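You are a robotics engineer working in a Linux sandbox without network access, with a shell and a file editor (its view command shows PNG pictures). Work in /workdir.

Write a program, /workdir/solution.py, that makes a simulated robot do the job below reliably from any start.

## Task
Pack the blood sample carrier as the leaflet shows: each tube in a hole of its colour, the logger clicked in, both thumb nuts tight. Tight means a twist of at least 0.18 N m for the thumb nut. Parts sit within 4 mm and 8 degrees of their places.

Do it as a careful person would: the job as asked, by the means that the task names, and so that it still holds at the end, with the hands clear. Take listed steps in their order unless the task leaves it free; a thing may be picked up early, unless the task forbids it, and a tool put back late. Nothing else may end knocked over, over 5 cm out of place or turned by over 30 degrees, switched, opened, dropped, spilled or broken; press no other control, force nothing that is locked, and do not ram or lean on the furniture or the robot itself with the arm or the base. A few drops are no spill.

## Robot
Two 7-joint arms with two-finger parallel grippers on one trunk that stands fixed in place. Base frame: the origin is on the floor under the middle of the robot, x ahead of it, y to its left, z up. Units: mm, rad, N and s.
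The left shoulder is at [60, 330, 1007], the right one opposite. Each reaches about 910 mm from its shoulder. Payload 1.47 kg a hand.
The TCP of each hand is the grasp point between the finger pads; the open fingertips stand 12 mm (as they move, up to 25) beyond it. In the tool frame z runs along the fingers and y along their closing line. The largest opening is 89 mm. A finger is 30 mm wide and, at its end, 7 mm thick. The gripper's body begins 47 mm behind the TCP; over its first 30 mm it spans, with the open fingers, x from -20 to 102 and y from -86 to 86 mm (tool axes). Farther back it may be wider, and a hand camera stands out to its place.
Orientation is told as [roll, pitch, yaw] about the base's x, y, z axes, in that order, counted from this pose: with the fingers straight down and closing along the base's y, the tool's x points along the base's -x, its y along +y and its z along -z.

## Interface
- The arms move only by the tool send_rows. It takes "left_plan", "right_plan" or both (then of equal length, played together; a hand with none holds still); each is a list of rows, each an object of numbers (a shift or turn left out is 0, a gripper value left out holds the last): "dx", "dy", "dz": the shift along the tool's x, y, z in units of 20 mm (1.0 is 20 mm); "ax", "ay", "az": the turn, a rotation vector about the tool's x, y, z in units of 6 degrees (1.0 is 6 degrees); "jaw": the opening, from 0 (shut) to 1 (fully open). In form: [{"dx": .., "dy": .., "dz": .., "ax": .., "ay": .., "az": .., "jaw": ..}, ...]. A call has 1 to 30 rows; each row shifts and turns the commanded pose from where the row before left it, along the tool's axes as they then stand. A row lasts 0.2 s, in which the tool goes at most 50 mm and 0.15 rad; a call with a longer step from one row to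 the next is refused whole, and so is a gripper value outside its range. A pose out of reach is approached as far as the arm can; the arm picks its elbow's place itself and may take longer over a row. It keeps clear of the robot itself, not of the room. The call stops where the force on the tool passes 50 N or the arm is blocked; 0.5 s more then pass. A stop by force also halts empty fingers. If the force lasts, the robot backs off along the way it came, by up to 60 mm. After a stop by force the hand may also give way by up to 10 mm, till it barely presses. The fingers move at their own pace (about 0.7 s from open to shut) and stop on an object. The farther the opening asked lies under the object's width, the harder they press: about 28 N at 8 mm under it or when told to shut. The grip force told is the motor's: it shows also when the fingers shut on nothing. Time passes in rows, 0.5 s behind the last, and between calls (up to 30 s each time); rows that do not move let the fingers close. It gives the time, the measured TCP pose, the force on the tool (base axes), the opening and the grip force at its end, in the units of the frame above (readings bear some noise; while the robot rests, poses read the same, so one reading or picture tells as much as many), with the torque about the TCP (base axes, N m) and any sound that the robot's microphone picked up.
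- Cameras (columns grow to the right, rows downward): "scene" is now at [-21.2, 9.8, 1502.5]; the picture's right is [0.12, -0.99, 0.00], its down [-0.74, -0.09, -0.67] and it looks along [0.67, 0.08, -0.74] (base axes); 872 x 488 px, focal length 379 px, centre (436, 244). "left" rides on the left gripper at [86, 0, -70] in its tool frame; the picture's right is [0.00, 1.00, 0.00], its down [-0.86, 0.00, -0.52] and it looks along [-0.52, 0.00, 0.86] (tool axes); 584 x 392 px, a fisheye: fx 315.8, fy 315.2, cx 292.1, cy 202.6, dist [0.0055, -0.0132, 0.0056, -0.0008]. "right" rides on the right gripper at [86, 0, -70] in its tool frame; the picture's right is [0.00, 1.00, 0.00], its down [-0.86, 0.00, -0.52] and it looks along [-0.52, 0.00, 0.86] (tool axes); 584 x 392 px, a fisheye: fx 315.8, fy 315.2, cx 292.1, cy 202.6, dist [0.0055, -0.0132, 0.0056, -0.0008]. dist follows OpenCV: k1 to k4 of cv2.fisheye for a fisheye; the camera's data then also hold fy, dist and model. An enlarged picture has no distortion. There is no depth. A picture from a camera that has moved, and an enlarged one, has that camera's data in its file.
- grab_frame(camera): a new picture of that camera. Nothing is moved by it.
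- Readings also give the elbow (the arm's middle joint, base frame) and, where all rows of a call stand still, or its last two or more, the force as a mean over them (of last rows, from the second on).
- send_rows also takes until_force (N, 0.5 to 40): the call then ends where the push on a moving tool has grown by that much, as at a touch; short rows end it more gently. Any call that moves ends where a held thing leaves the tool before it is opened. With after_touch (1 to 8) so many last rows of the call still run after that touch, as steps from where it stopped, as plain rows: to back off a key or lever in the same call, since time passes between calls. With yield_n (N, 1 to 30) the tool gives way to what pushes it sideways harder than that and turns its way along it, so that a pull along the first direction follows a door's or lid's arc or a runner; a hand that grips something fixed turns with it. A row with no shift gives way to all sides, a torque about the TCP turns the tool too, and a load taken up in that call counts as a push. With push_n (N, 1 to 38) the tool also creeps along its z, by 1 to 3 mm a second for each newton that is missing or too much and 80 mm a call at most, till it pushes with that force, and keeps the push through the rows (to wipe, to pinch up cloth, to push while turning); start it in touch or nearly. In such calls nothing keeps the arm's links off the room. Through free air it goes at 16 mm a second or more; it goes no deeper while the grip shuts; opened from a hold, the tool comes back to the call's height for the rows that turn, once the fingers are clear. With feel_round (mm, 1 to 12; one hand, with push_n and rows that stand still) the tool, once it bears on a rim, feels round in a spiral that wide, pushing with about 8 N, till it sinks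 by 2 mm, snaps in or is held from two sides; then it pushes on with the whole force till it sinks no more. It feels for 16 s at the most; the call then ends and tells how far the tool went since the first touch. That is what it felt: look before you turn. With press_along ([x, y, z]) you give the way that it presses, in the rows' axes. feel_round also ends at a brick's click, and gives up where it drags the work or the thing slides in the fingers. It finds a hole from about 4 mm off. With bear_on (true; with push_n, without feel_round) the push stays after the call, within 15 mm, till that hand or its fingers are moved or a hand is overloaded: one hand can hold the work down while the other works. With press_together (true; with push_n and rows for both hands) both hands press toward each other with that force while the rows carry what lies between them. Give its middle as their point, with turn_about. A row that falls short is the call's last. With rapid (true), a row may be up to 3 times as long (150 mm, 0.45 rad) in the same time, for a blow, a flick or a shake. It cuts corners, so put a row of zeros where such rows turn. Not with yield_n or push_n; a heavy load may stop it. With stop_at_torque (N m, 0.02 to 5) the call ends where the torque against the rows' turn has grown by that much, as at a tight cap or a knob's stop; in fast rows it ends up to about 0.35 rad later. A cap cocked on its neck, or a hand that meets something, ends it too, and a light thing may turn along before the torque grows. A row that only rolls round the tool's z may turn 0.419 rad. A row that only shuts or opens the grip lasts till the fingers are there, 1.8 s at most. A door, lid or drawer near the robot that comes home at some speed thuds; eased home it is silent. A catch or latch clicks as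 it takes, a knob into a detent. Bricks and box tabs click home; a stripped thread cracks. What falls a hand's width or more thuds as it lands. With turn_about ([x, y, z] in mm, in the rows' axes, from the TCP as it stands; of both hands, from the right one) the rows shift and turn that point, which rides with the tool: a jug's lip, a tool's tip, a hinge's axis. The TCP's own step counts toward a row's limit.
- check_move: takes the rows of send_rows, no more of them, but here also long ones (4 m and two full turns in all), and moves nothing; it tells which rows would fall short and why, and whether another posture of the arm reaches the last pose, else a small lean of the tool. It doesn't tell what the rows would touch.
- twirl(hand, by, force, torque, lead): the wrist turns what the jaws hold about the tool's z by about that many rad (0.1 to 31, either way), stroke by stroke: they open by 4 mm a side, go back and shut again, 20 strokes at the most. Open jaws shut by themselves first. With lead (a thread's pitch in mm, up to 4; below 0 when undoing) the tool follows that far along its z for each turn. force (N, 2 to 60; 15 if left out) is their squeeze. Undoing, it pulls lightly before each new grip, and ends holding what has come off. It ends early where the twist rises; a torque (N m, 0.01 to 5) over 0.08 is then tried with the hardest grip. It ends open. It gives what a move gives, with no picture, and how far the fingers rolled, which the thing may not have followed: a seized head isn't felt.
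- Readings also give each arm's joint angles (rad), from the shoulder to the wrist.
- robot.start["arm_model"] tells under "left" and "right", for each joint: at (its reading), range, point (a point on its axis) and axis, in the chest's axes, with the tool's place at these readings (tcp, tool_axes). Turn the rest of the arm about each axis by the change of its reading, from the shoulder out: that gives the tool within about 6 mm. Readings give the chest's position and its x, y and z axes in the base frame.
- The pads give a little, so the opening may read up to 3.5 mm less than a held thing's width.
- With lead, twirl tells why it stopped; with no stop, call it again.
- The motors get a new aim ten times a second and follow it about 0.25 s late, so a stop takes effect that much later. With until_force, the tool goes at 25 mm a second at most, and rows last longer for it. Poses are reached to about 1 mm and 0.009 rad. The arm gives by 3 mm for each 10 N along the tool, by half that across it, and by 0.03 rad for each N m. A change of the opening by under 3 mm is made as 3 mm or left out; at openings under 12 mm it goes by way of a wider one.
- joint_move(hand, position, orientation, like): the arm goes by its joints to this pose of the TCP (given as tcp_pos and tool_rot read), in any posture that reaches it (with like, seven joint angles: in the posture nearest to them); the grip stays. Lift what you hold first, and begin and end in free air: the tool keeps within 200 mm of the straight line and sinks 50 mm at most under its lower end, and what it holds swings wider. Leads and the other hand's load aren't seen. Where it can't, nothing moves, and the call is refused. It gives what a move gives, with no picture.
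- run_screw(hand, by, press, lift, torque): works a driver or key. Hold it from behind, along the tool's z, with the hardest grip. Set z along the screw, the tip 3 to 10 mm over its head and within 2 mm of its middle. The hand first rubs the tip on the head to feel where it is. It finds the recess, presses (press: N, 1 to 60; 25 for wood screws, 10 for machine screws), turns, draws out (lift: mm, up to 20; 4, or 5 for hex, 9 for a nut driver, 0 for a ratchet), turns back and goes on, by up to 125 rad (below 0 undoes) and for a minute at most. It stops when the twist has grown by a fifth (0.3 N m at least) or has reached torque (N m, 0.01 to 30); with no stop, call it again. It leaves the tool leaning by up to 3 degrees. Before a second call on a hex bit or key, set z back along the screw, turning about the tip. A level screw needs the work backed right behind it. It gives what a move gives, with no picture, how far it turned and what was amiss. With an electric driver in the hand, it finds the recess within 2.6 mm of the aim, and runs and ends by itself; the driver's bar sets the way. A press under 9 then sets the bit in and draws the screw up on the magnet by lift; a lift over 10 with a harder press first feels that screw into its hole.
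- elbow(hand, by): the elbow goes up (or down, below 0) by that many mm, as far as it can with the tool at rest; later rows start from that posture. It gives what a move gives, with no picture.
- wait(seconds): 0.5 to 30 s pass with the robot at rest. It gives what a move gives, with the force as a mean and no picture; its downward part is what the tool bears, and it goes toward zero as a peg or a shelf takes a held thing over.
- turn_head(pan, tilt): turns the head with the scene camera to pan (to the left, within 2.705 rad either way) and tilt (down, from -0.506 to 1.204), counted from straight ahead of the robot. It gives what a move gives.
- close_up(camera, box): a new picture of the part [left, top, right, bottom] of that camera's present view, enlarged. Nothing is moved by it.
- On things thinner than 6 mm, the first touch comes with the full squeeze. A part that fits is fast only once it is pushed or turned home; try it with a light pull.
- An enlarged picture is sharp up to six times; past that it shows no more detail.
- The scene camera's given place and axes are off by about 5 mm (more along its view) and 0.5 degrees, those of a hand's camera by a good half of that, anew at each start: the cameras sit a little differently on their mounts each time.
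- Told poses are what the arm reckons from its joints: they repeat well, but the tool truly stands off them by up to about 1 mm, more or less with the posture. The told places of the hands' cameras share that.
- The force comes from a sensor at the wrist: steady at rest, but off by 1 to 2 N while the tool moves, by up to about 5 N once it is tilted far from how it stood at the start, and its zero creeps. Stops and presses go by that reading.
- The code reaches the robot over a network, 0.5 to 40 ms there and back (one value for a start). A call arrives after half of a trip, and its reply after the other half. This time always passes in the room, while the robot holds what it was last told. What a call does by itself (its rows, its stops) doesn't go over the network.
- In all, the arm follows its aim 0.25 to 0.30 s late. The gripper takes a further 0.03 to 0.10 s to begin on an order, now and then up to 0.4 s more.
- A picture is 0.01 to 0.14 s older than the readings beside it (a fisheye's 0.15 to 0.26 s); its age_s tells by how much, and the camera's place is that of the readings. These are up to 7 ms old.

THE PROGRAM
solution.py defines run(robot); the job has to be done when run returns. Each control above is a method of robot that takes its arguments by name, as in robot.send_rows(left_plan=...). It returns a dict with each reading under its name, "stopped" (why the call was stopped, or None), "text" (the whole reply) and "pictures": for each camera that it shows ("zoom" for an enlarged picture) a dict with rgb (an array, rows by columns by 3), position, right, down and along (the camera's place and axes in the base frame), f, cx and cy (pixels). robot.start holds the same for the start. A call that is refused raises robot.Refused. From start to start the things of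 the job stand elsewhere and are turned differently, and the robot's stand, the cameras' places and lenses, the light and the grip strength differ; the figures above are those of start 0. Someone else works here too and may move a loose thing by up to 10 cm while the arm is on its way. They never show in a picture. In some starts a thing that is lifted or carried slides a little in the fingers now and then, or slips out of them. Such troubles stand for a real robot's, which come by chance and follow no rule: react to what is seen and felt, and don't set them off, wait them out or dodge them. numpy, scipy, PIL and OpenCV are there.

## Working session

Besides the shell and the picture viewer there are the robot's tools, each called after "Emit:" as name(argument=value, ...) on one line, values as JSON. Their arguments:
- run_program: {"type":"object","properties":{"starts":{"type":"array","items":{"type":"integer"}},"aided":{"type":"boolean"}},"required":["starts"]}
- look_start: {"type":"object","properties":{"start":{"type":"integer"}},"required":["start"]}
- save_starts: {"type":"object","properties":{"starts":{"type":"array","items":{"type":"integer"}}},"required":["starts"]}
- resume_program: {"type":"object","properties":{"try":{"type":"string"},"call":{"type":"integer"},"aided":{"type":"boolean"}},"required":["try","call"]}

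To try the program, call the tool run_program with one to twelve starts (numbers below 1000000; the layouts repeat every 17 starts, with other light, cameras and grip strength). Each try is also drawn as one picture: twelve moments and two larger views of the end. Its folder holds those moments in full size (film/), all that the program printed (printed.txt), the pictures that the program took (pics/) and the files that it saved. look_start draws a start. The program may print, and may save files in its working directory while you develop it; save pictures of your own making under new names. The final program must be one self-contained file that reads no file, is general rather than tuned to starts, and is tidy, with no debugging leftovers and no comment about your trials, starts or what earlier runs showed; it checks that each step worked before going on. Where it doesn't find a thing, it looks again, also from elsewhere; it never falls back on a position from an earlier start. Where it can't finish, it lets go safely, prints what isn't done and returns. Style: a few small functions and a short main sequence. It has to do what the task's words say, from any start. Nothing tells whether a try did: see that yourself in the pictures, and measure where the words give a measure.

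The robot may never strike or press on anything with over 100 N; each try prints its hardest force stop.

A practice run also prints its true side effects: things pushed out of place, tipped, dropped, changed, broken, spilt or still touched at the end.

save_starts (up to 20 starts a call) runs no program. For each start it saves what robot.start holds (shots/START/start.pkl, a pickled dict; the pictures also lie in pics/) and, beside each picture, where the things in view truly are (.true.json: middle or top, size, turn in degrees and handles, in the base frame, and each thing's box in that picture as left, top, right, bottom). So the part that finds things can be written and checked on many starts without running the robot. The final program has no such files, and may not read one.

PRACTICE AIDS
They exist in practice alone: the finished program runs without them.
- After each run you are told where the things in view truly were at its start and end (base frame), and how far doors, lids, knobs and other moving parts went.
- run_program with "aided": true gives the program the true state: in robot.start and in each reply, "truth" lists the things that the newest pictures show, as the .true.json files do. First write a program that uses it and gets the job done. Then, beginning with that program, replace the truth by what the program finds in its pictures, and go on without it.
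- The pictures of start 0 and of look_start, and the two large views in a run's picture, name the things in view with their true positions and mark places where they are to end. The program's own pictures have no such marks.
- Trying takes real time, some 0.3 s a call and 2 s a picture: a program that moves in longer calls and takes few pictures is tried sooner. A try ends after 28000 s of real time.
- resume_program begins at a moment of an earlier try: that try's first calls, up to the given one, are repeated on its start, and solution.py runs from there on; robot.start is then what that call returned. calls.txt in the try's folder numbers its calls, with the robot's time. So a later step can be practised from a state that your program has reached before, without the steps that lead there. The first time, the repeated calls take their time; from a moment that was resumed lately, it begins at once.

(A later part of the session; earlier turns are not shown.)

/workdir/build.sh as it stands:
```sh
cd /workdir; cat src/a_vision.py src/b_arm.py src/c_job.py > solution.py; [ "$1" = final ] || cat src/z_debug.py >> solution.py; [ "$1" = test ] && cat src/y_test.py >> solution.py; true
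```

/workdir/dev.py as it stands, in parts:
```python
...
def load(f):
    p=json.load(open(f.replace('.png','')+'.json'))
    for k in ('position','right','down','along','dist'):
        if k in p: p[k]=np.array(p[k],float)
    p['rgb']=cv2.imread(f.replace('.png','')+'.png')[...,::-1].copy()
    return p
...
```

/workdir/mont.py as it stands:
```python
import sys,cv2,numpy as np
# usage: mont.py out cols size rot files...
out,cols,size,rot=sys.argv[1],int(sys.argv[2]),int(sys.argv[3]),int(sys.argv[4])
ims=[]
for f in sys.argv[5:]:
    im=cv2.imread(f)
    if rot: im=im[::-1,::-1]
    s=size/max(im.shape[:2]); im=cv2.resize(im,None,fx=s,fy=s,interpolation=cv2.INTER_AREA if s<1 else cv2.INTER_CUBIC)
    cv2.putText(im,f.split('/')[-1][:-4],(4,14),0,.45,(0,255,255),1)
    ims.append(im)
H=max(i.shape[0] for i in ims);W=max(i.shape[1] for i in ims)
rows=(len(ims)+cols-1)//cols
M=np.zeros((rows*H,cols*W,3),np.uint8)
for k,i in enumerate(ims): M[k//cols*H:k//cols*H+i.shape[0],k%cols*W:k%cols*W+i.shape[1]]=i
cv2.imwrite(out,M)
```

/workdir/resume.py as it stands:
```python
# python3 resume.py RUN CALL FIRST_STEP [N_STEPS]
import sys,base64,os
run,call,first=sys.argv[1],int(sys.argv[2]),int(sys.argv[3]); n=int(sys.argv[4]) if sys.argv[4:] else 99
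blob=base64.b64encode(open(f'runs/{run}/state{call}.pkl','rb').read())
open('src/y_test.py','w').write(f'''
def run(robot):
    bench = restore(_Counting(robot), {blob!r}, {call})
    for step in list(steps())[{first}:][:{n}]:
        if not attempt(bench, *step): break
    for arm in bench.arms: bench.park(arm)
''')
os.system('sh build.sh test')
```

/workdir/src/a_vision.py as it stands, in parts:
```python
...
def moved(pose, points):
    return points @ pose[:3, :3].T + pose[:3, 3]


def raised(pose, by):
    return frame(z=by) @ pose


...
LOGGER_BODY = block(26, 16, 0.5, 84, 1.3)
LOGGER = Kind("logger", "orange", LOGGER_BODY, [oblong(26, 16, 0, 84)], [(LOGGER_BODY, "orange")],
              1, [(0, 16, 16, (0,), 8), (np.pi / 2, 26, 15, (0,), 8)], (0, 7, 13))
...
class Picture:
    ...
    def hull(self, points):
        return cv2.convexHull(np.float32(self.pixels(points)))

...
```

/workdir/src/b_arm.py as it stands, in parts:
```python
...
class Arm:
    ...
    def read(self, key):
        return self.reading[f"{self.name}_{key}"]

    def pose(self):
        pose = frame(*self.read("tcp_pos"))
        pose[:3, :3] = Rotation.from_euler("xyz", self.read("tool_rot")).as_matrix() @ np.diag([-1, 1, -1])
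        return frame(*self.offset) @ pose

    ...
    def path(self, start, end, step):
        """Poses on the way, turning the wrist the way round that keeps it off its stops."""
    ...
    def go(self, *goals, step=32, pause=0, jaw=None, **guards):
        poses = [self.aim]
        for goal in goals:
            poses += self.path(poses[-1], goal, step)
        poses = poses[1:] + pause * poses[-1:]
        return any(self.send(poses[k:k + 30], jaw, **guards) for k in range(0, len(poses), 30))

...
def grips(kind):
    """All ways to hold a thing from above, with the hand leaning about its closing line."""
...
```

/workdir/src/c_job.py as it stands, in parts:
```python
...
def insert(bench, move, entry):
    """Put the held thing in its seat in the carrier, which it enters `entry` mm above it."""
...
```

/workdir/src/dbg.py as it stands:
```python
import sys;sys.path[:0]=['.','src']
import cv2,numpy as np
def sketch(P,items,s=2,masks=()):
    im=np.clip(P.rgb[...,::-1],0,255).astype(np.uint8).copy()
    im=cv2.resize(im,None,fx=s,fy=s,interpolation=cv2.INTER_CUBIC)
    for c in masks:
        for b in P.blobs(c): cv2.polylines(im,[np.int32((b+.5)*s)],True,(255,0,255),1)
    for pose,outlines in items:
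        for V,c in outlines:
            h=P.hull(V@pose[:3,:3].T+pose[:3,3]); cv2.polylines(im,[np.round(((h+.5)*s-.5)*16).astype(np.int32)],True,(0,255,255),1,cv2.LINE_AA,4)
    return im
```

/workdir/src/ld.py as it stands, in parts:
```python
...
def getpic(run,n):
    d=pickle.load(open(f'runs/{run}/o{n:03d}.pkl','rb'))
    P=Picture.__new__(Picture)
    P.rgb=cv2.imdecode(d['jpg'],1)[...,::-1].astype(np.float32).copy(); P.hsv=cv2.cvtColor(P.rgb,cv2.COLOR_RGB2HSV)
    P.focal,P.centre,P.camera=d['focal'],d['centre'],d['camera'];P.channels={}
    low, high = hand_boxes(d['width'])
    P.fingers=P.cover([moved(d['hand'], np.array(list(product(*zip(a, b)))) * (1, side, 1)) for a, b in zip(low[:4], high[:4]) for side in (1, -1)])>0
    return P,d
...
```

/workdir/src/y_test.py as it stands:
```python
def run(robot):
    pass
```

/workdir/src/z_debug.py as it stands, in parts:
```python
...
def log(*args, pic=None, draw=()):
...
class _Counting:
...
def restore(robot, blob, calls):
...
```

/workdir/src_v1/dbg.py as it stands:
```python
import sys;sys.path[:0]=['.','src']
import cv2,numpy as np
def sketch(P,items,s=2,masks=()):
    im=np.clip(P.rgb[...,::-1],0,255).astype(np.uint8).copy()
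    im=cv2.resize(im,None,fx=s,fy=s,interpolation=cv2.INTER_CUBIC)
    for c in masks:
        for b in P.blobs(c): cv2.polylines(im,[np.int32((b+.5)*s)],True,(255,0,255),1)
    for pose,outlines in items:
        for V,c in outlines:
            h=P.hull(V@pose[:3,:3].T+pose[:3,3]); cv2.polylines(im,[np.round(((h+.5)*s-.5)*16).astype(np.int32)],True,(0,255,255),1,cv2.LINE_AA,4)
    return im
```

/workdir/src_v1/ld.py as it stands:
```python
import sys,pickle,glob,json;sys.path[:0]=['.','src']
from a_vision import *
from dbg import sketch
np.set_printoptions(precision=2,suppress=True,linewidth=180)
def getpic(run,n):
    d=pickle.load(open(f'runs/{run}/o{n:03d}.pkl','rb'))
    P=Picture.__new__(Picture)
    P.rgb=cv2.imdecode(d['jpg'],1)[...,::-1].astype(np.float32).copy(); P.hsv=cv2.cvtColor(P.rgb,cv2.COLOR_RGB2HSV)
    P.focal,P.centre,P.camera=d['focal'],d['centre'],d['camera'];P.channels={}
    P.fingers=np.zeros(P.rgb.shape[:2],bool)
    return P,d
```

```bash
cd /workdir; grep -A75 "put in the logger 528" runs/033_start104/log.txt | cut -c1-200 | grep -v "held\|at logger"; grep -A40 "tighten" runs/033_start104/log.txt | cut -c1-160 | grep -v ">>" | tail -32
```

```text
##### put in the logger 528 
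== logger left 3.21 width 16 lean 5.00 drop 0 [-0.2 0.7 0.5 1.3 -0.2 1.2 -1.8] 
  gripped 16.00 24.80 <-0.3 0.0 -0.6|0.2 0.2 -0.1> 
    gap [-0.2 -0.4 15.9] [0.005 0.004 -0.004] [-0.6, 0.1, 0.8] 
    gap [-0.1 -0.1 3.3] [0.005 0.004 -0.004] [-0.6, 0.4, 1.8] 
    gap [-0.4 0.0 15.9] [0.005 -0.000 -0.006] [-0.6, 0.1, 0.9] 
    gap [0.3 -0.2 3.8] [0.005 0.002 -0.006] [-0.9, 0.4, 1.8] 
    gap [-0.3 0.2 21.4] [0.005 0.006 -0.008] [-0.7, 0.1, 1.0] 
    gap [-0.3 0.2 21.4] [0.005 0.006 -0.008] [-0.7, 0.1, 1.0] 
    gap [-0.0 -0.0 15.3] [0.005 0.001 0.000] [-0.9, -0.3, 0.8] 
    gap [0.4 -0.6 4.1] [0.005 0.003 0.000] [-0.9, 0.0, 1.9] 
    gap [0.1 0.5 15.9] [0.007 0.005 0.002] [-0.8, 2.4, 1.1] 
    gap [0.5 -0.0 4.9] [0.005 0.005 -0.001] [-0.4, 1.3, 1.8] 
    gap [1.1 0.7 15.9] [0.004 -0.008 -0.004] [2.4, 0.2, 0.1] 
    gap [1.0 0.0 4.7] [0.006 0.000 -0.002] [0.4, 0.6, 1.9] 
    gap [0.0 -0.4 16.4] [0.001 0.002 -0.008] [-1.0, -0.8, 0.2] 
    gap [-0.2 -0.9 5.0] [0.002 0.009 -0.007] [-1.2, 0.2, 1.6] 
    gap [-0.1 0.0 23.1] [0.004 0.005 0.001] [-0.7, 0.6, 1.2] 
    gap [-0.1 0.0 23.1] [0.004 0.005 0.001] [-0.7, 0.6, 1.2] 
TROUBLE the logger does not go in 
    gap [0.1 -0.3 4.5] [0.007 -0.001 0.000] [-1.0, -0.3, 1.8] 
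##### put in the logger 633 
== logger left 3.18 width 16 lean 5.00 drop 0 [-0.1 0.7 0.4 1.3 -0.2 1.3 -1.8] 
  gripped 16.00 25.30 <-0.1 -0.1 0.2|0.2 0.1 0.1> 
    gap [-0.5 0.5 16.0] [0.003 0.005 -0.006] [-0.8, -0.1, 0.7] 
    gap [-0.3 -0.1 1.7] [0.003 0.005 -0.006] [-3.0, 0.6, 6.2] 
  placed 1.00 0.64 <0.4 0.2 2.6|0.1 0.0 0.3> #78
##### click the logger in 663 
   >> 875.10 ['heard: snap'] 
pressed [0.7 -1.5 -0.5] [-1.2, 0.4, 1.7] snap <694.3 91.6 861.0|178.5 -23.5 0.0> 
##### put on the lid 668 
== lid right 2.32 width 14 lean 25.00 drop 0 [-0.4 0.0 0.1 1.7 0.1 1.2 -0.4] 
  at lid 0.88 0.77 <723.1 -228.4 740.0|0.0 -0.0 70.8> #79
  at lid 0.84 0.77 <723.0 -228.6 740.0|0.0 -0.0 70.8> #80
  gripped 13.90 27.00 <-0.1 0.5 -0.3|0.2 0.0 -0.1> 
    gap [-0.4 -0.1 14.2] [0.004 -0.003 -0.002] [2.0, -1.0, -3.4] 
    gap [0.0 0.2 -0.2] [0.000 -0.004 -0.001] [2.1, -0.4, -1.2] 
  placed 0.83 0.71 <-0.3 -0.4 -0.6|-0.2 -0.2 -0.0> #82
##### put on a thumb nut 700 
== thumb nut right 1.31 width 28 lean 5.00 drop 0 [0.6 0.7 -0.0 1.3 -0.3 0.8 0.7] 
  at thumb nut 0.94 1.00 <546.0 -111.6 740.0|-0.0 -0.0 32.5> #83
  at thumb nut 1.00 1.00 <545.6 -111.5 740.0|-0.0 -0.0 32.5> #84
  gripped 28.10 25.90 <-0.5 0.5 0.2|-0.2 0.0 -0.1> 
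    gap [0.3 0.2 7.2] [0.010 -0.002 -0.008] [-0.2, -1.2, 2.7] 
    gap [-1.0 -0.3 -0.9] [0.004 -0.004 -0.006] [1.2, -0.2, -0.4] 
  placed 0.98 1.00 <-0.5 0.5 -0.3|0.0 -0.1 0.3> #86
##### put on a thumb nut 730 
== thumb nut left 2.29 width 28 lean 25.00 drop 0 [-0.2 0.1 -0.1 1.6 0.1 1.3 -0.4] 
  at thumb nut 1.00 1.00 <548.2 152.8 740.0|-0.0 -0.0 -58.6> #87
  at thumb nut 0.98 1.00 <547.7 153.3 740.0|-0.0 -0.0 -58.6> #88
  gripped 28.10 25.80 <-0.2 -0.2 0.1|0.1 0.1 -0.2> 
    gap [-0.3 0.2 7.6] [-0.000 -0.001 -0.003] [-1.8, -1.1, 1.1] 
    gap [-0.7 1.6 0.0] [-0.002 -0.006 -0.000] [-0.9, -1.2, 2.0] 
  placed 0.81 1.00 <-1.2 0.5 0.7|0.0 0.0 0.2> #90
##### tighten a thumb nut 762 
stroke left 0.00 64.60 -118.75 
  nut 0.89 1.00 <601.0 54.2 857.0|-0.0 -0.0 32.8> <602.0 53.1 857.0|-0.0 -0.0 32.8> #91
  stroke 0.10 0.02 116.49 183.18 [2.9 1.9 0.2] [6.5, 1.1, 1.1] 14.80 28.10 
  stroke 0.10 0.01 114.96 183.30 [2.0 3.1 0.1] [3.2, 2.1, 1.2] 16.00 27.50 
  stroke 0.10 0.01 114.46 183.18 [1.6 2.9 -0.1] [2.7, 2.6, 1.4] 13.20 27.20 
  stroke 0.10 0.03 113.95 183.18 [1.5 2.7 -0.1] [2.2, 2.7, 1.3] 13.10 27.20 
  stroke 0.10 0.05 113.44 183.41 [1.4 2.3 0.1] [1.2, 2.2, 1.1] 14.20 27.20 
  stroke 0.10 0.02 112.93 183.29 [1.4 2.6 -0.8] [-0.1, 3.4, 1.3] 13.50 27.20 
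  stroke 0.10 0.04 112.42 183.30 [1.3 2.2 -0.6] [0.1, 3.0, 1.3] 14.60 27.50 
  stroke 0.10 0.02 111.91 183.52 [1.2 2.3 -0.7] [0.3, 3.1, 1.1] 13.50 27.50 
  stroke 0.10 0.01 111.40 183.30 [1.2 2.1 -0.2] [-0.1, 3.7, 1.3] 14.50 28.10 
  stroke 0.10 0.10 111.00 148.92 [0.000 0.000 0.000] [-0.9, -0.2, 1.3] 16.40 28.10 
  stroke 0.35 0.35 111.00 40.10 [0.000 0.000 0.000] [0.2, 1.8, 1.2] 28.20 26.90 
##### tighten a thumb nut 824 
stroke left 25.00 22.15 -62.47 
  nut 0.90 1.00 <786.7 62.1 857.0|-0.0 -0.0 -27.2> <789.8 62.2 857.0|-0.0 -0.0 -27.2> #92
  stroke 0.10 0.10 116.86 49.46 [0.000 0.000 0.000] [-0.9, 0.6, 1.0] 13.30 26.90 
  stroke 0.10 0.10 116.73 48.35 [0.000 0.000 0.000] [0.3, -1.0, 1.0] 15.40 27.50 
  stroke 0.10 0.10 116.58 55.00 [0.000 0.000 0.000] [-1.4, -1.2, 1.3] 16.30 28.10 
  stroke 0.10 0.10 116.44 47.05 [0.000 0.000 0.000] [-1.4, -0.1, 1.1] 13.80 27.50 
  stroke 0.10 0.10 116.33 41.68 [0.000 0.000 0.000] [-1.4, 0.8, 1.3] 16.60 27.50 
  stroke 0.10 0.10 116.20 48.19 [0.000 0.000 0.000] [-0.7, -0.4, 1.2] 13.10 27.20 
  stroke 0.10 0.10 116.08 43.13 [0.000 0.000 0.000] [-1.1, 1.0, 1.3] 14.90 27.50 
  stroke 0.10 0.10 115.96 40.82 [0.000 0.000 0.000] [-1.3, 0.6, 1.1] 13.40 27.20 
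  stroke 0.10 0.10 115.86 36.07 [0.000 0.000 0.000] [-1.4, 0.2, 1.2] 16.20 28.10 
  stroke 0.10 0.10 115.74 43.28 [0.000 0.000 0.000] [-1.2, 0.6, 1.3] 16.70 28.10 
  stroke 0.10 0.10 115.62 42.72 [0.000 0.000 0.000] [-1.1, -0.1, 1.1] 13.50 27.20 
  stroke 0.10 0.10 115.50 43.95 [0.000 0.000 0.000] [-0.9, -1.9, 1.2] 15.40 28.10 
  stroke 0.10 0.10 115.33 62.69 [0.000 0.000 0.000] [-0.8, -1.7, 1.3] 13.60 27.20 
  stroke 0.10 0.10 115.19 48.77 [0.000 0.000 0.000] [-1.1, -0.2, 1.1] 14.00 27.20 
  stroke 0.10 0.10 115.07 42.59 [0.000 0.000 0.000] [-1.5, 0.5, 1.1] 15.70 27.50 
  stroke 0.10 0.10 114.96 41.60 [0.000 0.000 0.000] [-1.2, -0.1, 1.1] 12.60 27.20 
  stroke 0.10 0.10 114.82 49.90 [0.000 0.000 0.000] [-0.9, 0.2, 1.1] 15.30 28.10 
  stroke 0.10 0.10 114.67 54.67 [0.000 0.000 0.000] [-0.8, -1.0, 2.1] 13.20 27.20 
  stroke 0.10 0.10 114.53 49.98 [0.000 0.000 0.000] [-0.6, 0.1, 1.3] 14.50 27.20 
```

```bash
cd /workdir; python3 mont.py m.png 3 520 0 runs/033_start104/o057.jpg runs/033_start104/o059.jpg runs/033_start100/o034.jpg runs/033_start102/o070.jpg runs/033_start102/o071.jpg runs/033_start102/o072.jpg
```

```text
(no output)
```

View /workdir/m.png

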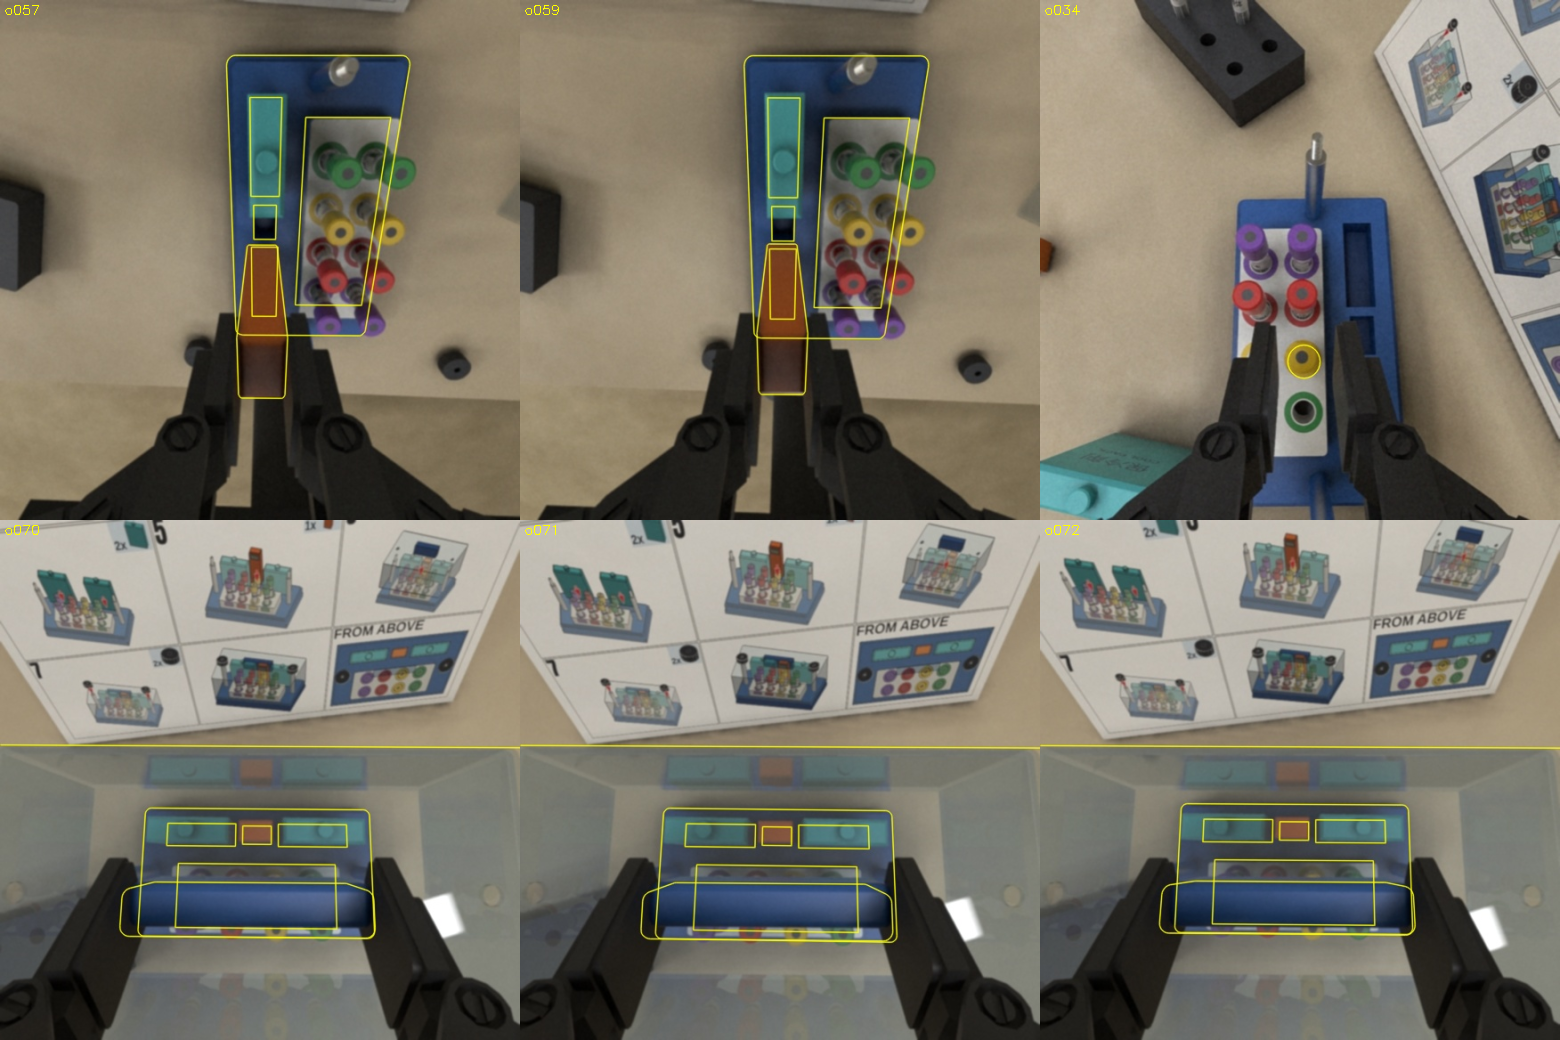

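```bash
cd /workdir; grep -A75 "put in the logger 528" runs/033_start104/log.txt | cut -c1-200 | grep "held\|at logger" | head -12; python3 - <<'EOF'
import json,glob
f=sorted(glob.glob('shots/0/pics/*.true.json'))[0]
print(open(f).read()[:900])
EOF
cat >> src/z_debug.py <<'EOF'
_Picture = Picture.__init__
TRUTH = {}
_call = _Counting.__getattr__
def _call2(self, name):
    f = _call(self, name)
    def call(**kw):
        r = f(**kw)
        if r.get("truth"): TRUTH["now"] = r["truth"]
        return r
    return call
_Counting.__getattr__ = _call2
_measure = measure
def measure(bench, arm, kind, held):
    new = _measure(bench, arm, kind, held)
    if TRUTH:
        t = TRUTH["now"]; t = t if isinstance(t, list) else [x for v in t.values() for x in v]
        mid = lambda h: moved(arm.pose() @ h, np.array([0, 0, kind.height / 2]))
        best = min(t, key=lambda x: norm(np.array(x.get("middle", x.get("top"))) - mid(new)))
        log("   TRUE", {k: v for k, v in best.items() if k != "box"}, "before", mid(held), "after", mid(new), "offset", arm.offset)
    return new
EOF
python3 resume.py 033_start104 417 13 1
```

```text
  at logger 0.97 1.00 <677.2 195.2 740.0|0.0 -0.0 -123.0> #65
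  at logger 0.99 1.00 <677.2 195.8 740.0|0.0 -0.0 -122.9> #66
  held 0.98 0.57 <0.7 0.4 1.0|-0.1 -1.2 0.2> carrier 0.97 0.27 <695.9 57.7 740.0|-0.0 -0.0 2.8> #67
  held 1.00 0.57 <-0.0 0.1 -0.4|-0.0 -0.2 0.1> carrier 0.95 0.27 <695.5 57.7 740.0|-0.0 -0.0 2.8> #68
  held 0.97 0.57 <-0.1 0.1 -0.8|-0.0 0.2 0.1> carrier 0.96 0.27 <695.6 57.6 740.0|-0.0 -0.0 2.8> #69
  held 0.98 0.57 <0.3 0.0 0.3|0.0 -0.3 0.1> carrier 0.96 0.26 <695.8 57.5 740.0|-0.0 -0.0 2.8> #70
  held 0.98 0.57 <-0.0 -0.2 -0.7|0.1 0.3 -0.1> carrier 0.96 0.26 <695.7 57.9 740.0|-0.0 -0.0 2.8> #71
  held 1.00 0.54 <0.4 -0.1 0.5|0.1 -0.3 0.2> carrier 0.95 0.26 <695.8 57.7 740.0|-0.0 -0.0 2.8> #72
  held 1.00 0.56 <-0.3 0.2 -0.8|0.0 0.4 0.3> carrier 0.95 0.26 <695.6 57.5 740.0|-0.0 -0.0 2.8> #73
  held 1.00 0.57 <0.4 -0.1 0.8|0.0 -0.2 -0.0> carrier 0.95 0.27 <695.7 57.8 740.0|-0.0 -0.0 2.8> #74
  at logger 0.98 1.00 <676.6 194.9 740.0|0.0 -0.0 -121.5> #75
  at logger 0.97 1.00 <676.4 195.0 740.0|0.0 -0.0 -121.3> #76
{"time_s": 0.0, "things": [{"name": "sample carrier", "centre": [732.0, 102.0, 803.0], "size": [220.0, 120.0, 126.0], "yaw": -106.0, "tilt": 0, "foot_top_z": [740.0, 866.0], "box": [51, 222, 211, 346]}, {"name": "white tube rack", "centre": [687.0, 485.0, 761.0], "size": [146.0, 56.0, 42.0], "yaw": 174.0, "tilt": 0, "foot_top_z": [740.0, 782.0], "box": [349, 205, 418, 302]}, {"name": "carrier lid", "centre": [676.0, -179.0, 796.0], "size": [220.0, 120.0, 113.0], "yaw": -95.0, "tilt": 0, "foot_top_z": [740.0, 853.0], "box": [-45, 203, 69, 299]}, {"name": "purple sample tube", "centre": [694.0, 307.0, 788.0], "size": [16.0, 16.0, 84.0], "yaw": -89.0, "tilt": 0, "foot_top_z": [746.0, 830.0], "box": [246, 265, 262, 300]}, {"name": "purple sample tube", "centre": [732.0, 268.0, 788.0], "size": [16.0, 16.0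, 84.0], "yaw": -89.0, "tilt": 0, "foot_top_z": [746.0, 830.0], "box": [220, 282, 239, 31
```

Emit:
resume_program(try="033_start104", call=417, aided=true)

```text
start 104: the program crashed; ended at 569 s after 26 calls; force stops 0; side effects: sc logger is still touched; picture: runs/034_start104/film.png
truly, at the start (base frame, mm): sample carrier middle [696.0, 58.0, 803.0], turned 3.0 degrees; white tube rack middle [576.0, 285.0, 761.0], turned -90.0 degrees; carrier lid middle [724.0, -228.0, 796.0], turned -109.0 degrees; purple sample tube middle [663.0, 355.0, 788.0], turned -105.0 degrees; purple sample tube middle [689.0, 306.0, 788.0], turned -105.0 degrees; red sample tube middle [684.0, 432.0, 788.0], turned -55.0 degrees; red sample tube middle [710.0, 384.0, 788.0], turned -55.0 degrees; yellow sample tube middle [652.0, 317.0, 788.0], turned -130.0 degrees; yellow sample tube middle [720.0, 422.0, 788.0], turned -130.0 degrees; green sample tube middle [673.0, 394.0, 788.0], turned -80.0 degrees; green sample tube middle [699.0, 345.0, 788.0], turned -80.0 degrees; cool pack middle [530.0, -28.0, 784.0], turned 107.0 degrees; cool pack middle [573.0, -277.0, 784.0], turned -120.0 degrees; temperature logger middle [675.0, 196.0, 782.0], turned -126.0 degrees; thumb nut middle [548.0, 151.0, 749.0], turned 126.0 degrees; thumb nut middle [547.0, -111.0, 749.0], turned 96.0 degrees
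truly, at the end (base frame, mm): sample carrier middle [696.0, 58.0, 803.0], turned 3.0 degrees; white tube rack middle [698.0, 36.0, 773.0], turned 3.0 degrees; carrier lid middle [724.0, -228.0, 796.0], turned -109.0 degrees; purple sample tube middle [651.0, 20.0, 802.0], turned 139.0 degrees; purple sample tube middle [650.0, 48.0, 802.0], turned -104.0 degrees; red sample tube middle [682.0, 49.0, 802.0], turned -49.0 degrees; red sample tube middle [683.0, 21.0, 802.0], turned -67.0 degrees; yellow sample tube middle [713.0, 51.0, 802.0], turned -125.0 degrees; yellow sample tube middle [715.0, 22.0, 802.0], turned -135.0 degrees; green sample tube middle [746.0, 24.0, 802.0], turned -80.0 degrees; green sample tube middle [745.0, 52.0, 802.0], turned -88.0 degrees; cool pack middle [643.0, 89.0, 796.0], turned 3.0 degrees; cool pack middle [748.0, 94.0, 796.0], turned -177.0 degrees; temperature logger middle [695.0, 94.0, 898.0], turned 3.0 degrees; thumb nut middle [548.0, 151.0, 749.0], turned 126.0 degrees; thumb nut middle [547.0, -111.0, 749.0], turned 96.0 degrees
Traceback (most recent call last):
  File "solution.py", line 1172, in run
    if not attempt(bench, *step): break
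           ~~~~~~~^^^^^^^^^^^^^^
  File "solution.py", line 1064, in attempt
    action(bench, *arguments)
    ~~~~~~^^^^^^^^^^^^^^^^^^^
  File "solution.py", line 895, in pack
    insert(bench, move, entry)
    ~~~~~~^^^^^^^^^^^^^^^^^^^^
  File "solution.py", line 866, in insert
    move.held = held = measure(bench, arm, kind, move.held)
                       ~~~~~~~^^^^^^^^^^^^^^^^^^^^^^^^^^^^^
  File "solution.py", line 1165, in measure
    best = min(t, key=lambda x: norm(np.array(x.get("middle", x.get("top"))) - mid(new)))
  File "solution.py", line 1165, in <lambda>
    best = min(t, key=lambda x: norm(np.array(x.get("middle", x.get("top"))) - mid(new)))
                                     ~~~~~~~~~~~~~~~~~~~~~~~~~~~~~~~~~~~~~~~~^~~~~~~~~~
TypeError: unsupported operand type(s) for -: 'NoneType' and 'float'
```

```bash
cd /workdir; head -30 runs/034*/log.txt | cut -c1-330; tail -5 runs/034*/printed.txt
```

```text
##### put in the logger 417 
face 0.83 0.03 1.00 #1
== logger left 3.27 width 16 lean 5.00 drop 0 [-0.6 0.1 0.3 1.7 0.1 1.2 -0.4] 
  at logger 0.95 1.00 <676.2 196.9 740.0|0.0 -0.0 -124.4> #2
  at logger 0.91 1.00 <675.8 196.6 740.0|0.0 -0.0 -124.3> #3
  gripped 16.00 23.30 <0.1 -0.1 -0.3|-0.2 0.0 0.1> 
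  held 0.95 0.56 <-0.3 0.4 -1.0|-0.1 -1.0 0.2> carrier 0.92 0.30 <695.9 57.7 740.0|-0.0 -0.0 2.8> #4
    best = min(t, key=lambda x: norm(np.array(x.get("middle", x.get("top"))) - mid(new)))
  File "solution.py", line 1165, in <lambda>
    best = min(t, key=lambda x: norm(np.array(x.get("middle", x.get("top"))) - mid(new)))
                                     ~~~~~~~~~~~~~~~~~~~~~~~~~~~~~~~~~~~~~~~~^~~~~~~~~~
TypeError: unsupported operand type(s) for -: 'NoneType' and 'float'
```

```bash
cd /workdir; sed -i 's/x.get("middle", x.get("top"))/x["centre"]/' src/z_debug.py; python3 resume.py 033_start104 417 13 1
```

```text
(no output)
```

Emit:
resume_program(try="033_start104", call=417, aided=true)

```text
start 104: the program ran to its end; ended at 590 s after 40 calls; force stops 0; side effects: none; picture: runs/035_start104/film.png
truly, at the start (base frame, mm): sample carrier middle [696.0, 58.0, 803.0], turned 3.0 degrees; white tube rack middle [576.0, 285.0, 761.0], turned -90.0 degrees; carrier lid middle [724.0, -228.0, 796.0], turned -109.0 degrees; purple sample tube middle [663.0, 355.0, 788.0], turned -105.0 degrees; purple sample tube middle [689.0, 306.0, 788.0], turned -105.0 degrees; red sample tube middle [684.0, 432.0, 788.0], turned -55.0 degrees; red sample tube middle [710.0, 384.0, 788.0], turned -55.0 degrees; yellow sample tube middle [652.0, 317.0, 788.0], turned -130.0 degrees; yellow sample tube middle [720.0, 422.0, 788.0], turned -130.0 degrees; green sample tube middle [673.0, 394.0, 788.0], turned -80.0 degrees; green sample tube middle [699.0, 345.0, 788.0], turned -80.0 degrees; cool pack middle [530.0, -28.0, 784.0], turned 107.0 degrees; cool pack middle [573.0, -277.0, 784.0], turned -120.0 degrees; temperature logger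 middle [675.0, 196.0, 782.0], turned -126.0 degrees; thumb nut middle [548.0, 151.0, 749.0], turned 126.0 degrees; thumb nut middle [547.0, -111.0, 749.0], turned 96.0 degrees
truly, at the end (base frame, mm): sample carrier middle [696.0, 58.0, 803.0], turned 3.0 degrees; white tube rack middle [698.0, 36.0, 773.0], turned 3.0 degrees; carrier lid middle [724.0, -228.0, 796.0], turned -109.0 degrees; purple sample tube middle [651.0, 20.0, 802.0], turned 139.0 degrees; purple sample tube middle [650.0, 48.0, 802.0], turned -104.0 degrees; red sample tube middle [682.0, 49.0, 802.0], turned -49.0 degrees; red sample tube middle [683.0, 21.0, 802.0], turned -67.0 degrees; yellow sample tube middle [713.0, 51.0, 802.0], turned -125.0 degrees; yellow sample tube middle [715.0, 22.0, 802.0], turned -135.0 degrees; green sample tube middle [746.0, 24.0, 802.0], turned -80.0 degrees; green sample tube middle [745.0, 52.0, 802.0], turned -88.0 degrees; cool pack middle [643.0, 89.0, 796.0], turned 3.0 degrees; cool pack middle [748.0, 94.0, 796.0], turned -177.0 degrees; temperature logger middle [695.0, 92.0, 795.0], turned 2.0 degrees; thumb nut middle [548.0, 151.0, 749.0], turned 126.0 degrees; thumb nut middle [547.0, -111.0, 749.0], turned 96.0 degrees
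```

```bash
cd /workdir; head -24 runs/035*/log.txt | cut -c1-330 | sed "s/'name.*'centre'//; s/'size': [^]]*]//"; tail -5 runs/035*/printed.txt
```

```text
##### put in the logger 417 
face 0.81 0.02 1.00 #1
== logger left 3.27 width 16 lean 5.00 drop 0 [-0.6 0.0 0.3 1.7 0.1 1.2 -0.4] 
  at logger 0.97 1.00 <676.1 196.9 740.0|0.0 -0.0 -124.1> #2
  at logger 0.91 1.00 <676.0 196.7 740.0|0.0 -0.0 -124.3> #3
  gripped 16.00 22.90 <0.3 -0.4 -0.2|0.0 0.0 -0.2> 
  held 0.95 0.56 <-0.6 0.3 -0.8|0.0 -1.2 0.2> carrier 0.92 0.31 <695.6 57.6 740.0|-0.0 -0.0 2.8> #4
   TRUE {: [695.0, 94.0, 898.0], , 'yaw': 3.0, 'tilt': 0, 'foot_top_z': [856.0, 940.0]} before [696.1 94.1 898.4] after [694.3 93.7 899.2] offset [0.1 -0.6 0.7] 
    gap [0.1 -0.3 16.3] [-0.003 0.002 -0.003] [-0.1, 0.1, 1.0] 
    gap [-0.1 -0.4 2.5] [-0.001 0.004 -0.003] [-2.5, 1.0, 7.5] 
  placed 1.00 0.64 <0.6 0.1 2.6|-0.1 0.0 -0.4> #5
```

```bash
cd /workdir; tail -12 runs/035*/calls.txt; cat > /tmp/t.py <<'EOF'
import sys,base64,os
blob=base64.b64encode(open('runs/033_start104/state417.pkl','rb').read())
open('src/y_test.py','w').write(f'''
def run(robot):
    bench = restore(_Counting(robot), {blob!r}, 417)
    arm = max(bench.arms, key=lambda a: a.read("grip_force"))
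    arm.aim = base = arm.pose()
    def show(tag): log(tag, (arm.pose() - base)[:3, 3], (arm.aim - base)[:3, 3], arm.read("ft_force"), arm.reading["stopped"], arm.reading["t"])
    for step, force in ((3, 4), (3, 4), (1.5, 4), (1.5, 4), (0.7, 4), (3, 7), (3, 7), (1.5, 7)):
        arm.go(raised(base, -2), pause=2); show("up")
        arm.go(raised(base, -22), step=step, until_force=force); show((step, force))
        arm.go(pause=3); show("wait")
''')
os.system('sh build.sh test')
EOF
python3 /tmp/t.py
```

```text
446 575.9 s send_rows
447 576.8 s send_rows
448 577.8 s send_rows
449 579.3 s send_rows
450 581.1 s send_rows
451 582.7 s send_rows
452 584.0 s send_rows
453 585.0 s send_rows
454 585.9 s send_rows
455 585.9 s close_up
456 586.7 s send_rows
457 590.3 s send_rows
```

Emit:
resume_program(try="035_start104", call=449)

```text
start 104: the program ran to its end; ended at 619 s after 24 calls; force stops 0; side effects: sc logger is still touched; picture: runs/036_start104/film.png
truly, at the start (base frame, mm): sample carrier middle [696.0, 58.0, 803.0], turned 3.0 degrees; white tube rack middle [576.0, 285.0, 761.0], turned -90.0 degrees; carrier lid middle [724.0, -228.0, 796.0], turned -109.0 degrees; purple sample tube middle [663.0, 355.0, 788.0], turned -105.0 degrees; purple sample tube middle [689.0, 306.0, 788.0], turned -105.0 degrees; red sample tube middle [684.0, 432.0, 788.0], turned -55.0 degrees; red sample tube middle [710.0, 384.0, 788.0], turned -55.0 degrees; yellow sample tube middle [652.0, 317.0, 788.0], turned -130.0 degrees; yellow sample tube middle [720.0, 422.0, 788.0], turned -130.0 degrees; green sample tube middle [673.0, 394.0, 788.0], turned -80.0 degrees; green sample tube middle [699.0, 345.0, 788.0], turned -80.0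 degrees; cool pack middle [530.0, -28.0, 784.0], turned 107.0 degrees; cool pack middle [573.0, -277.0, 784.0], turned -120.0 degrees; temperature logger middle [675.0, 196.0, 782.0], turned -126.0 degrees; thumb nut middle [548.0, 151.0, 749.0], turned 126.0 degrees; thumb nut middle [547.0, -111.0, 749.0], turned 96.0 degrees
truly, at the end (base frame, mm): sample carrier middle [696.0, 58.0, 803.0], turned 3.0 degrees; white tube rack middle [698.0, 36.0, 773.0], turned 3.0 degrees; carrier lid middle [724.0, -228.0, 796.0], turned -109.0 degrees; purple sample tube middle [651.0, 20.0, 802.0], turned 139.0 degrees; purple sample tube middle [650.0, 48.0, 802.0], turned -104.0 degrees; red sample tube middle [682.0, 49.0, 802.0], turned -49.0 degrees; red sample tube middle [683.0, 21.0, 802.0], turned -67.0 degrees; yellow sample tube middle [713.0, 51.0, 802.0], turned -125.0 degrees; yellow sample tube middle [715.0, 22.0, 802.0], turned -135.0 degrees; green sample tube middle [746.0, 24.0, 802.0], turned -80.0 degrees; green sample tube middle [745.0, 52.0, 802.0], turned -88.0 degrees; cool pack middle [643.0, 89.0, 796.0], turned 3.0 degrees; cool pack middle [748.0, 94.0, 796.0], turned -177.0 degrees; temperature logger middle [695.0, 92.0, 795.0], turned 3.0 degrees; thumb nut middle [548.0, 151.0, 749.0], turned 126.0 degrees; thumb nut middle [547.0, -111.0, 749.0], turned 96.0 degrees
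```

```bash
cd /workdir; cat runs/036*/log.txt | cut -c1-330
```

```text
up [0.0 0.0 -2.2] [0.0 -0.0 -2.0] [-0.3, 0.0, 1.0] None 580.50 
(3, 4) [-0.2 -0.1 -13.4] [0.0 0.0 -13.4] [-0.6, 0.1, 1.4] stopped in row 7 (left hand): the force on the tool changed by as much as was asked; the commanded pose now lies on the row's line, as far along as the tool got 582.30 
wait [-0.2 -0.1 -13.4] [0.0 0.0 -13.4] [-0.4, 0.1, 1.5] None 583.50 
up [0.3 0.1 -2.7] [0.0 -0.0 -2.0] [-0.5, 0.1, 0.6] None 584.60 
(3, 4) [0.0 0.0 -13.4] [0.0 -0.0 -13.4] [-0.5, 0.4, 1.4] stopped in row 6 (left hand): the force on the tool changed by as much as was asked; the commanded pose now lies on the row's line, as far along as the tool got 586.40 
wait [0.0 0.0 -13.4] [0.0 -0.0 -13.4] [-0.5, 0.4, 1.6] None 587.60 
up [0.3 0.5 -2.6] [0.0 0.0 -2.0] [-0.6, 0.1, 0.7] None 588.70 
(1.5, 4) [-0.1 0.1 -13.3] [0.0 0.0 -13.3] [-0.6, 0.2, 1.9] stopped in row 12 (left hand): the force on the tool changed by as much as was asked; the commanded pose now lies on the row's line, as far along as the tool got 591.60 
wait [-0.1 0.1 -13.3] [0.0 0.0 -13.3] [-0.4, 0.3, 1.7] None 592.70 
up [-0.4 0.0 -2.3] [0.0 -0.0 -2.0] [-0.2, 0.2, 0.8] None 593.90 
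(1.5, 4) [-0.2 -0.2 -13.3] [-0.0 0.0 -13.3] [-0.6, 0.4, 1.8] stopped in row 12 (left hand): the force on the tool changed by as much as was asked; the commanded pose now lies on the row's line, as far along as the tool got 596.80 
wait [-0.2 -0.2 -13.3] [-0.0 0.0 -13.3] [-0.4, 0.4, 1.6] None 598.00 
up [0.3 0.1 -2.4] [-0.0 -0.0 -2.0] [-0.2, 0.2, 0.8] None 599.10 
(0.7, 4) [-0.1 0.0 -13.5] [-0.0 -0.0 -13.5] [-0.5, 0.2, 1.8] stopped in row 22 (left hand): the force on the tool changed by as much as was asked; the commanded pose now lies on the row's line, as far along as the tool got 604.10 
wait [-0.1 0.0 -13.5] [-0.0 -0.0 -13.5] [-0.4, 0.2, 1.6] None 605.20 
up [-0.1 0.4 -2.2] [-0.0 0.0 -2.0] [-0.2, 0.1, 0.8] None 606.40 
(3, 7) [0.3 0.1 -13.5] [-0.0 0.0 -13.5] [-0.5, 0.2, 1.4] stopped in row 7 (left hand): the force on the tool changed by as much as was asked; the commanded pose now lies on the row's line, as far along as the tool got 608.40 
wait [0.3 0.1 -13.5] [-0.0 0.0 -13.5] [-0.4, 0.2, 1.7] None 609.60 
up [-0.4 0.5 -2.5] [-0.0 -0.0 -2.0] [0.0, 0.2, 0.6] None 610.70 
(3, 7) [0.1 0.1 -13.4] [-0.0 0.0 -13.4] [-0.7, 0.1, 1.6] stopped in row 7 (left hand): the force on the tool changed by as much as was asked; the commanded pose now lies on the row's line, as far along as the tool got 612.80 
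wait [0.1 0.1 -13.4] [-0.0 0.0 -13.4] [-0.5, 0.2, 1.6] None 613.90 
up [-0.1 0.4 -2.0] [-0.0 -0.0 -2.0] [-0.3, 0.3, 0.7] None 615.10 
(1.5, 7) [0.0 0.1 -13.6] [0.0 -0.0 -13.6] [-0.7, 0.3, 1.7] stopped in row 13 (left hand): the force on the tool changed by as much as was asked; the commanded pose now lies on the row's line, as far along as the tool got 618.20 
wait [0.0 0.1 -13.6] [0.0 -0.0 -13.6] [-0.6, 0.2, 1.6] None 619.40 
```

```bash
cd /workdir; python3 - <<'EOF'
import pickle,numpy as np
from scipy.spatial.transform import Rotation as R
for run,ns in (('033_start104',list(range(55,79))),('035_start104',[2,3,4,5])):
  for n in ns:
    d=pickle.load(open(f'runs/{run}/o{n:03d}.pkl','rb'))
    h=np.linalg.inv(d['hand'])@d['draw'][0][0]
    print(run,n,np.round(h[:3,3],1),np.round(h@[0,0,84,1],1)[:3],np.round(d['hand'][:3,3],1),d['width'])
EOF
python3 mont.py m.png 3 520 0 runs/033_start104/o064.jpg runs/033_start104/o067.jpg runs/035_start104/o004.jpg
```

```text
033_start104 55 [-13.5  -2.1 161.5] [-6.4 -2.1 77.8] [674.5 198.5 902.1] 34.3
033_start104 56 [-10.3  -0.3 139.3] [-3.  -0.3 55.6] [677.1 198.6 879.7] 34.3
033_start104 57 [-8.3  0.7 92.6] [0.  0.6 9. ] [694.9  94.  950.7] 16.0
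033_start104 58 [-8.1  0.7 92.1] [0.5 0.6 8.6] [693.5  92.3 949.4] 16.0
033_start104 59 [-7.8  0.5 93.3] [1.3 0.5 9.8] [693.1  92.5 947.7] 16.0
033_start104 60 [-7.8  0.3 93.2] [1.3 0.4 9.7] [692.5  91.9 950. ] 16.0
033_start104 61 [-6.8  0.5 93. ] [1.1 0.5 9.3] [692.   92.5 949. ] 16.0
033_start104 62 [-7.3  0.3 94. ] [ 1.2  0.6 10.4] [692.3  92.7 948.7] 16.0
033_start104 63 [-7.   0.1 93.8] [ 0.9  0.5 10.2] [692.9  92.  951.2] 16.0
033_start104 64 [-7.4  0.8 94.1] [ 1.   0.8 10.5] [693.5  92.3 949.6] 16.0
033_start104 65 [-11.4   2.6 161.3] [-4.   2.3 77.6] [680.5 196.6 901.7] 34.0
033_start104 66 [-10.4  -0.2 138.7] [-3.4  0.1 55. ] [678.1 196.7 879.1] 34.0
033_start104 67 [-8.   0.2 94.3] [ 0.8  0.4 10.8] [692.9  91.3 949. ] 16.0
033_start104 68 [-8.4  0.3 93.9] [ 0.8  0.5 10.4] [691.7  91.8 950.4] 16.0
033_start104 69 [-8.1  0.4 93.2] [0.7 0.6 9.6] [691.8  91.9 949.8] 16.0
033_start104 70 [-8.3  0.4 93.4] [1.  0.6 9.9] [692.6  91.  949.7] 16.0
033_start104 71 [-7.8  0.1 92.8] [1.  0.4 9.2] [692.   91.1 949.3] 16.0
033_start104 72 [-8.  -0.2 93.3] [1.3 0.3 9.8] [692.   90.9 948.8] 16.0
033_start104 73 [-7.6 -0.1 92.5] [1.  0.5 9. ] [691.6  91.1 948.9] 16.0
033_start104 74 [-7.6 -0.2 93.2] [1.4 0.4 9.7] [691.3  91.1 948.9] 16.0
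033_start104 75 [-12.2  -0.2 161.4] [-5.1 -0.1 77.7] [677.6 196.2 901.9] 34.0
033_start104 76 [-11.5   0.5 138.8] [-4.2  0.7 55.1] [677.4 195.  879.3] 34.0
033_start104 77 [-8.2 -0.  93.4] [0.2 0.2 9.8] [691.9  91.1 949.7] 16.0
033_start104 78 [-1.280e+01  1.000e-01  1.466e+02] [-4.7  0.3 63. ] [693.4  91.9 901.8] 24.0
035_start104 2 [-13.9  -2.1 162. ] [-6.6 -2.3 78.3] [674.3 198.5 902.6] 34.3
035_start104 3 [-10.5   0.6 139.4] [-3.   0.4 55.7] [677.4 198.1 879.8] 34.3
035_start104 4 [-9.   0.2 92.8] [0.1 0.3 9.3] [694.1  94.2 950.4] 16.0
035_start104 5 [-1.390e+01  1.000e-01  1.473e+02] [-4.9  0.1 63.8] [692.8  92.  902.6] 24.0
```

View /workdir/m.png

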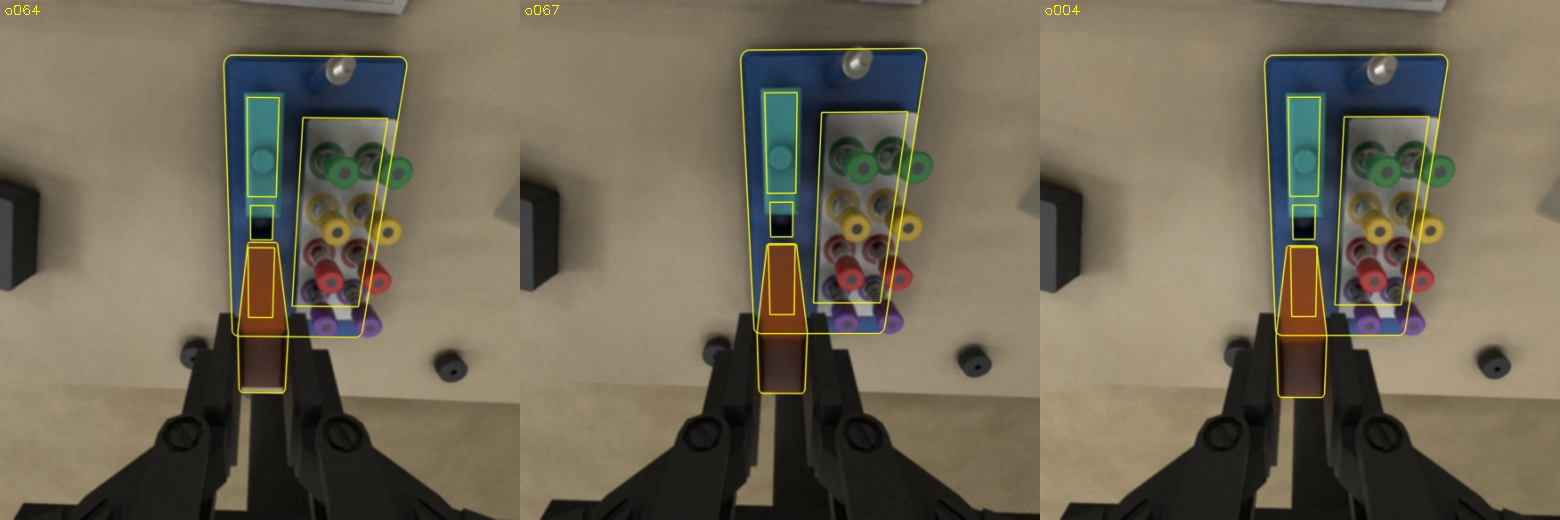

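```bash
cd /workdir; cat src/ld.py; cat > /tmp/t.py <<'EOF'
import sys; sys.path.insert(0,'src')
from ld import *
ims=[]
for run,n in (('033_start104',67),('035_start104',4)):
    d=pickle.load(open(f'runs/{run}/o{n:03d}.pkl','rb'))
    p=getpic(run,n); p=p[0] if isinstance(p,tuple) else p
    g=min(grips(LOGGER),key=lambda g:abs(np.degrees(np.arccos(-g.pose[2,2]))-5)+norm(inv(g.pose)[:3,:3]-(inv(d['hand'])@d['draw'][0][0])[:3,:3]))
    for dz in (0,3.5):
        pose=raised(d['hand']@inv(g.pose),-dz)
        im=np.ascontiguousarray(np.clip(p.rgb[...,::-1]*1.6,0,255).astype(np.uint8))
        im=cv2.resize(im,None,fx=3,fy=3,interpolation=cv2.INTER_CUBIC)
        cv2.polylines(im,[np.round((p.hull(moved(pose,LOGGER_BODY))*3+1)*16).astype(np.int32)],True,(0,255,255),1,cv2.LINE_AA,4)
        ims.append(im[1000:1800,950:1350])
cv2.imwrite('m.png',np.hstack(ims)); print(p.rgb.shape,p.focal)
EOF
python3 /tmp/t.py
```

```text
import sys,pickle,glob,json;sys.path[:0]=['.','src']
exec(open('src/a_vision.py').read()+open('src/b_arm.py').read()+open('src/c_job.py').read())
def log(*a,**k): pass
from dbg import sketch
np.set_printoptions(precision=2,suppress=True,linewidth=180)
def getpic(run,n):
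    d=pickle.load(open(f'runs/{run}/o{n:03d}.pkl','rb'))
    P=Picture.__new__(Picture)
    P.rgb=cv2.imdecode(d['jpg'],1)[...,::-1].astype(np.float32).copy(); P.hsv=cv2.cvtColor(P.rgb,cv2.COLOR_RGB2HSV)
    P.focal,P.centre,P.camera=d['focal'],d['centre'],d['camera'];P.channels={}
    low, high = hand_boxes(d['width'])
    P.fingers=P.cover([moved(d['hand'], np.array(list(product(*zip(a, b)))) * (1, side, 1)) for a, b in zip(low[:4], high[:4]) for side in (1, -1)])>0
    return P,d
class R: pass
KINDS={'sample carrier':CARRIER,'white tube rack':RACK,'carrier lid':LID,'temperature logger':LOGGER,'cool pack':PACK,'thumb nut':NUT,**{c+' sample tube':k for c,k in TUBES.items()}}
def world(n):
    from dev import load
    r=R(); r.start=pickle.load(open(f'shots/{n}/start.pkl','rb')); b=Bench(r)
    for t in json.load(open(f'shots/{n}/pics/000_scene.true.json'))['things']:
        k=KINDS[t['name']]; b.things.append(Thing(k,frame(*t['centre'][:2],BENCH+k.base,np.radians(t['yaw'])),faced=True))
    b.carrier=b.things[0]
    d=glob.glob(f'runs/00[89]_start{n}')[0]; ps=[]
    for k,f in enumerate(('008','010','014','016')):
        p=load(f'{d}/pics/{f}_zoom')
        if k%2==0: g=np.array([150,135,112])/np.median(p['rgb'][100:440].reshape(-1,3),0)
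        ps.append(Picture(p,g,np.eye(4),np.zeros(3),[]))
    b.pics=ps
    b.leaflet=leaflet_points(ps)
    b.extent=np.vstack([t.solids()[0] for t in b.things])
    tubes = np.array([t.pose[:2, 3] for t in b.things if t.kind.base]); x, y = np.linalg.svd(tubes - tubes.mean(0))[2][0]
    b.things.append(Thing(STAND, frame(*tubes.mean(0), BENCH, np.arctan2(y, x))))
    return b
(584, 584, 3) 381.0
```

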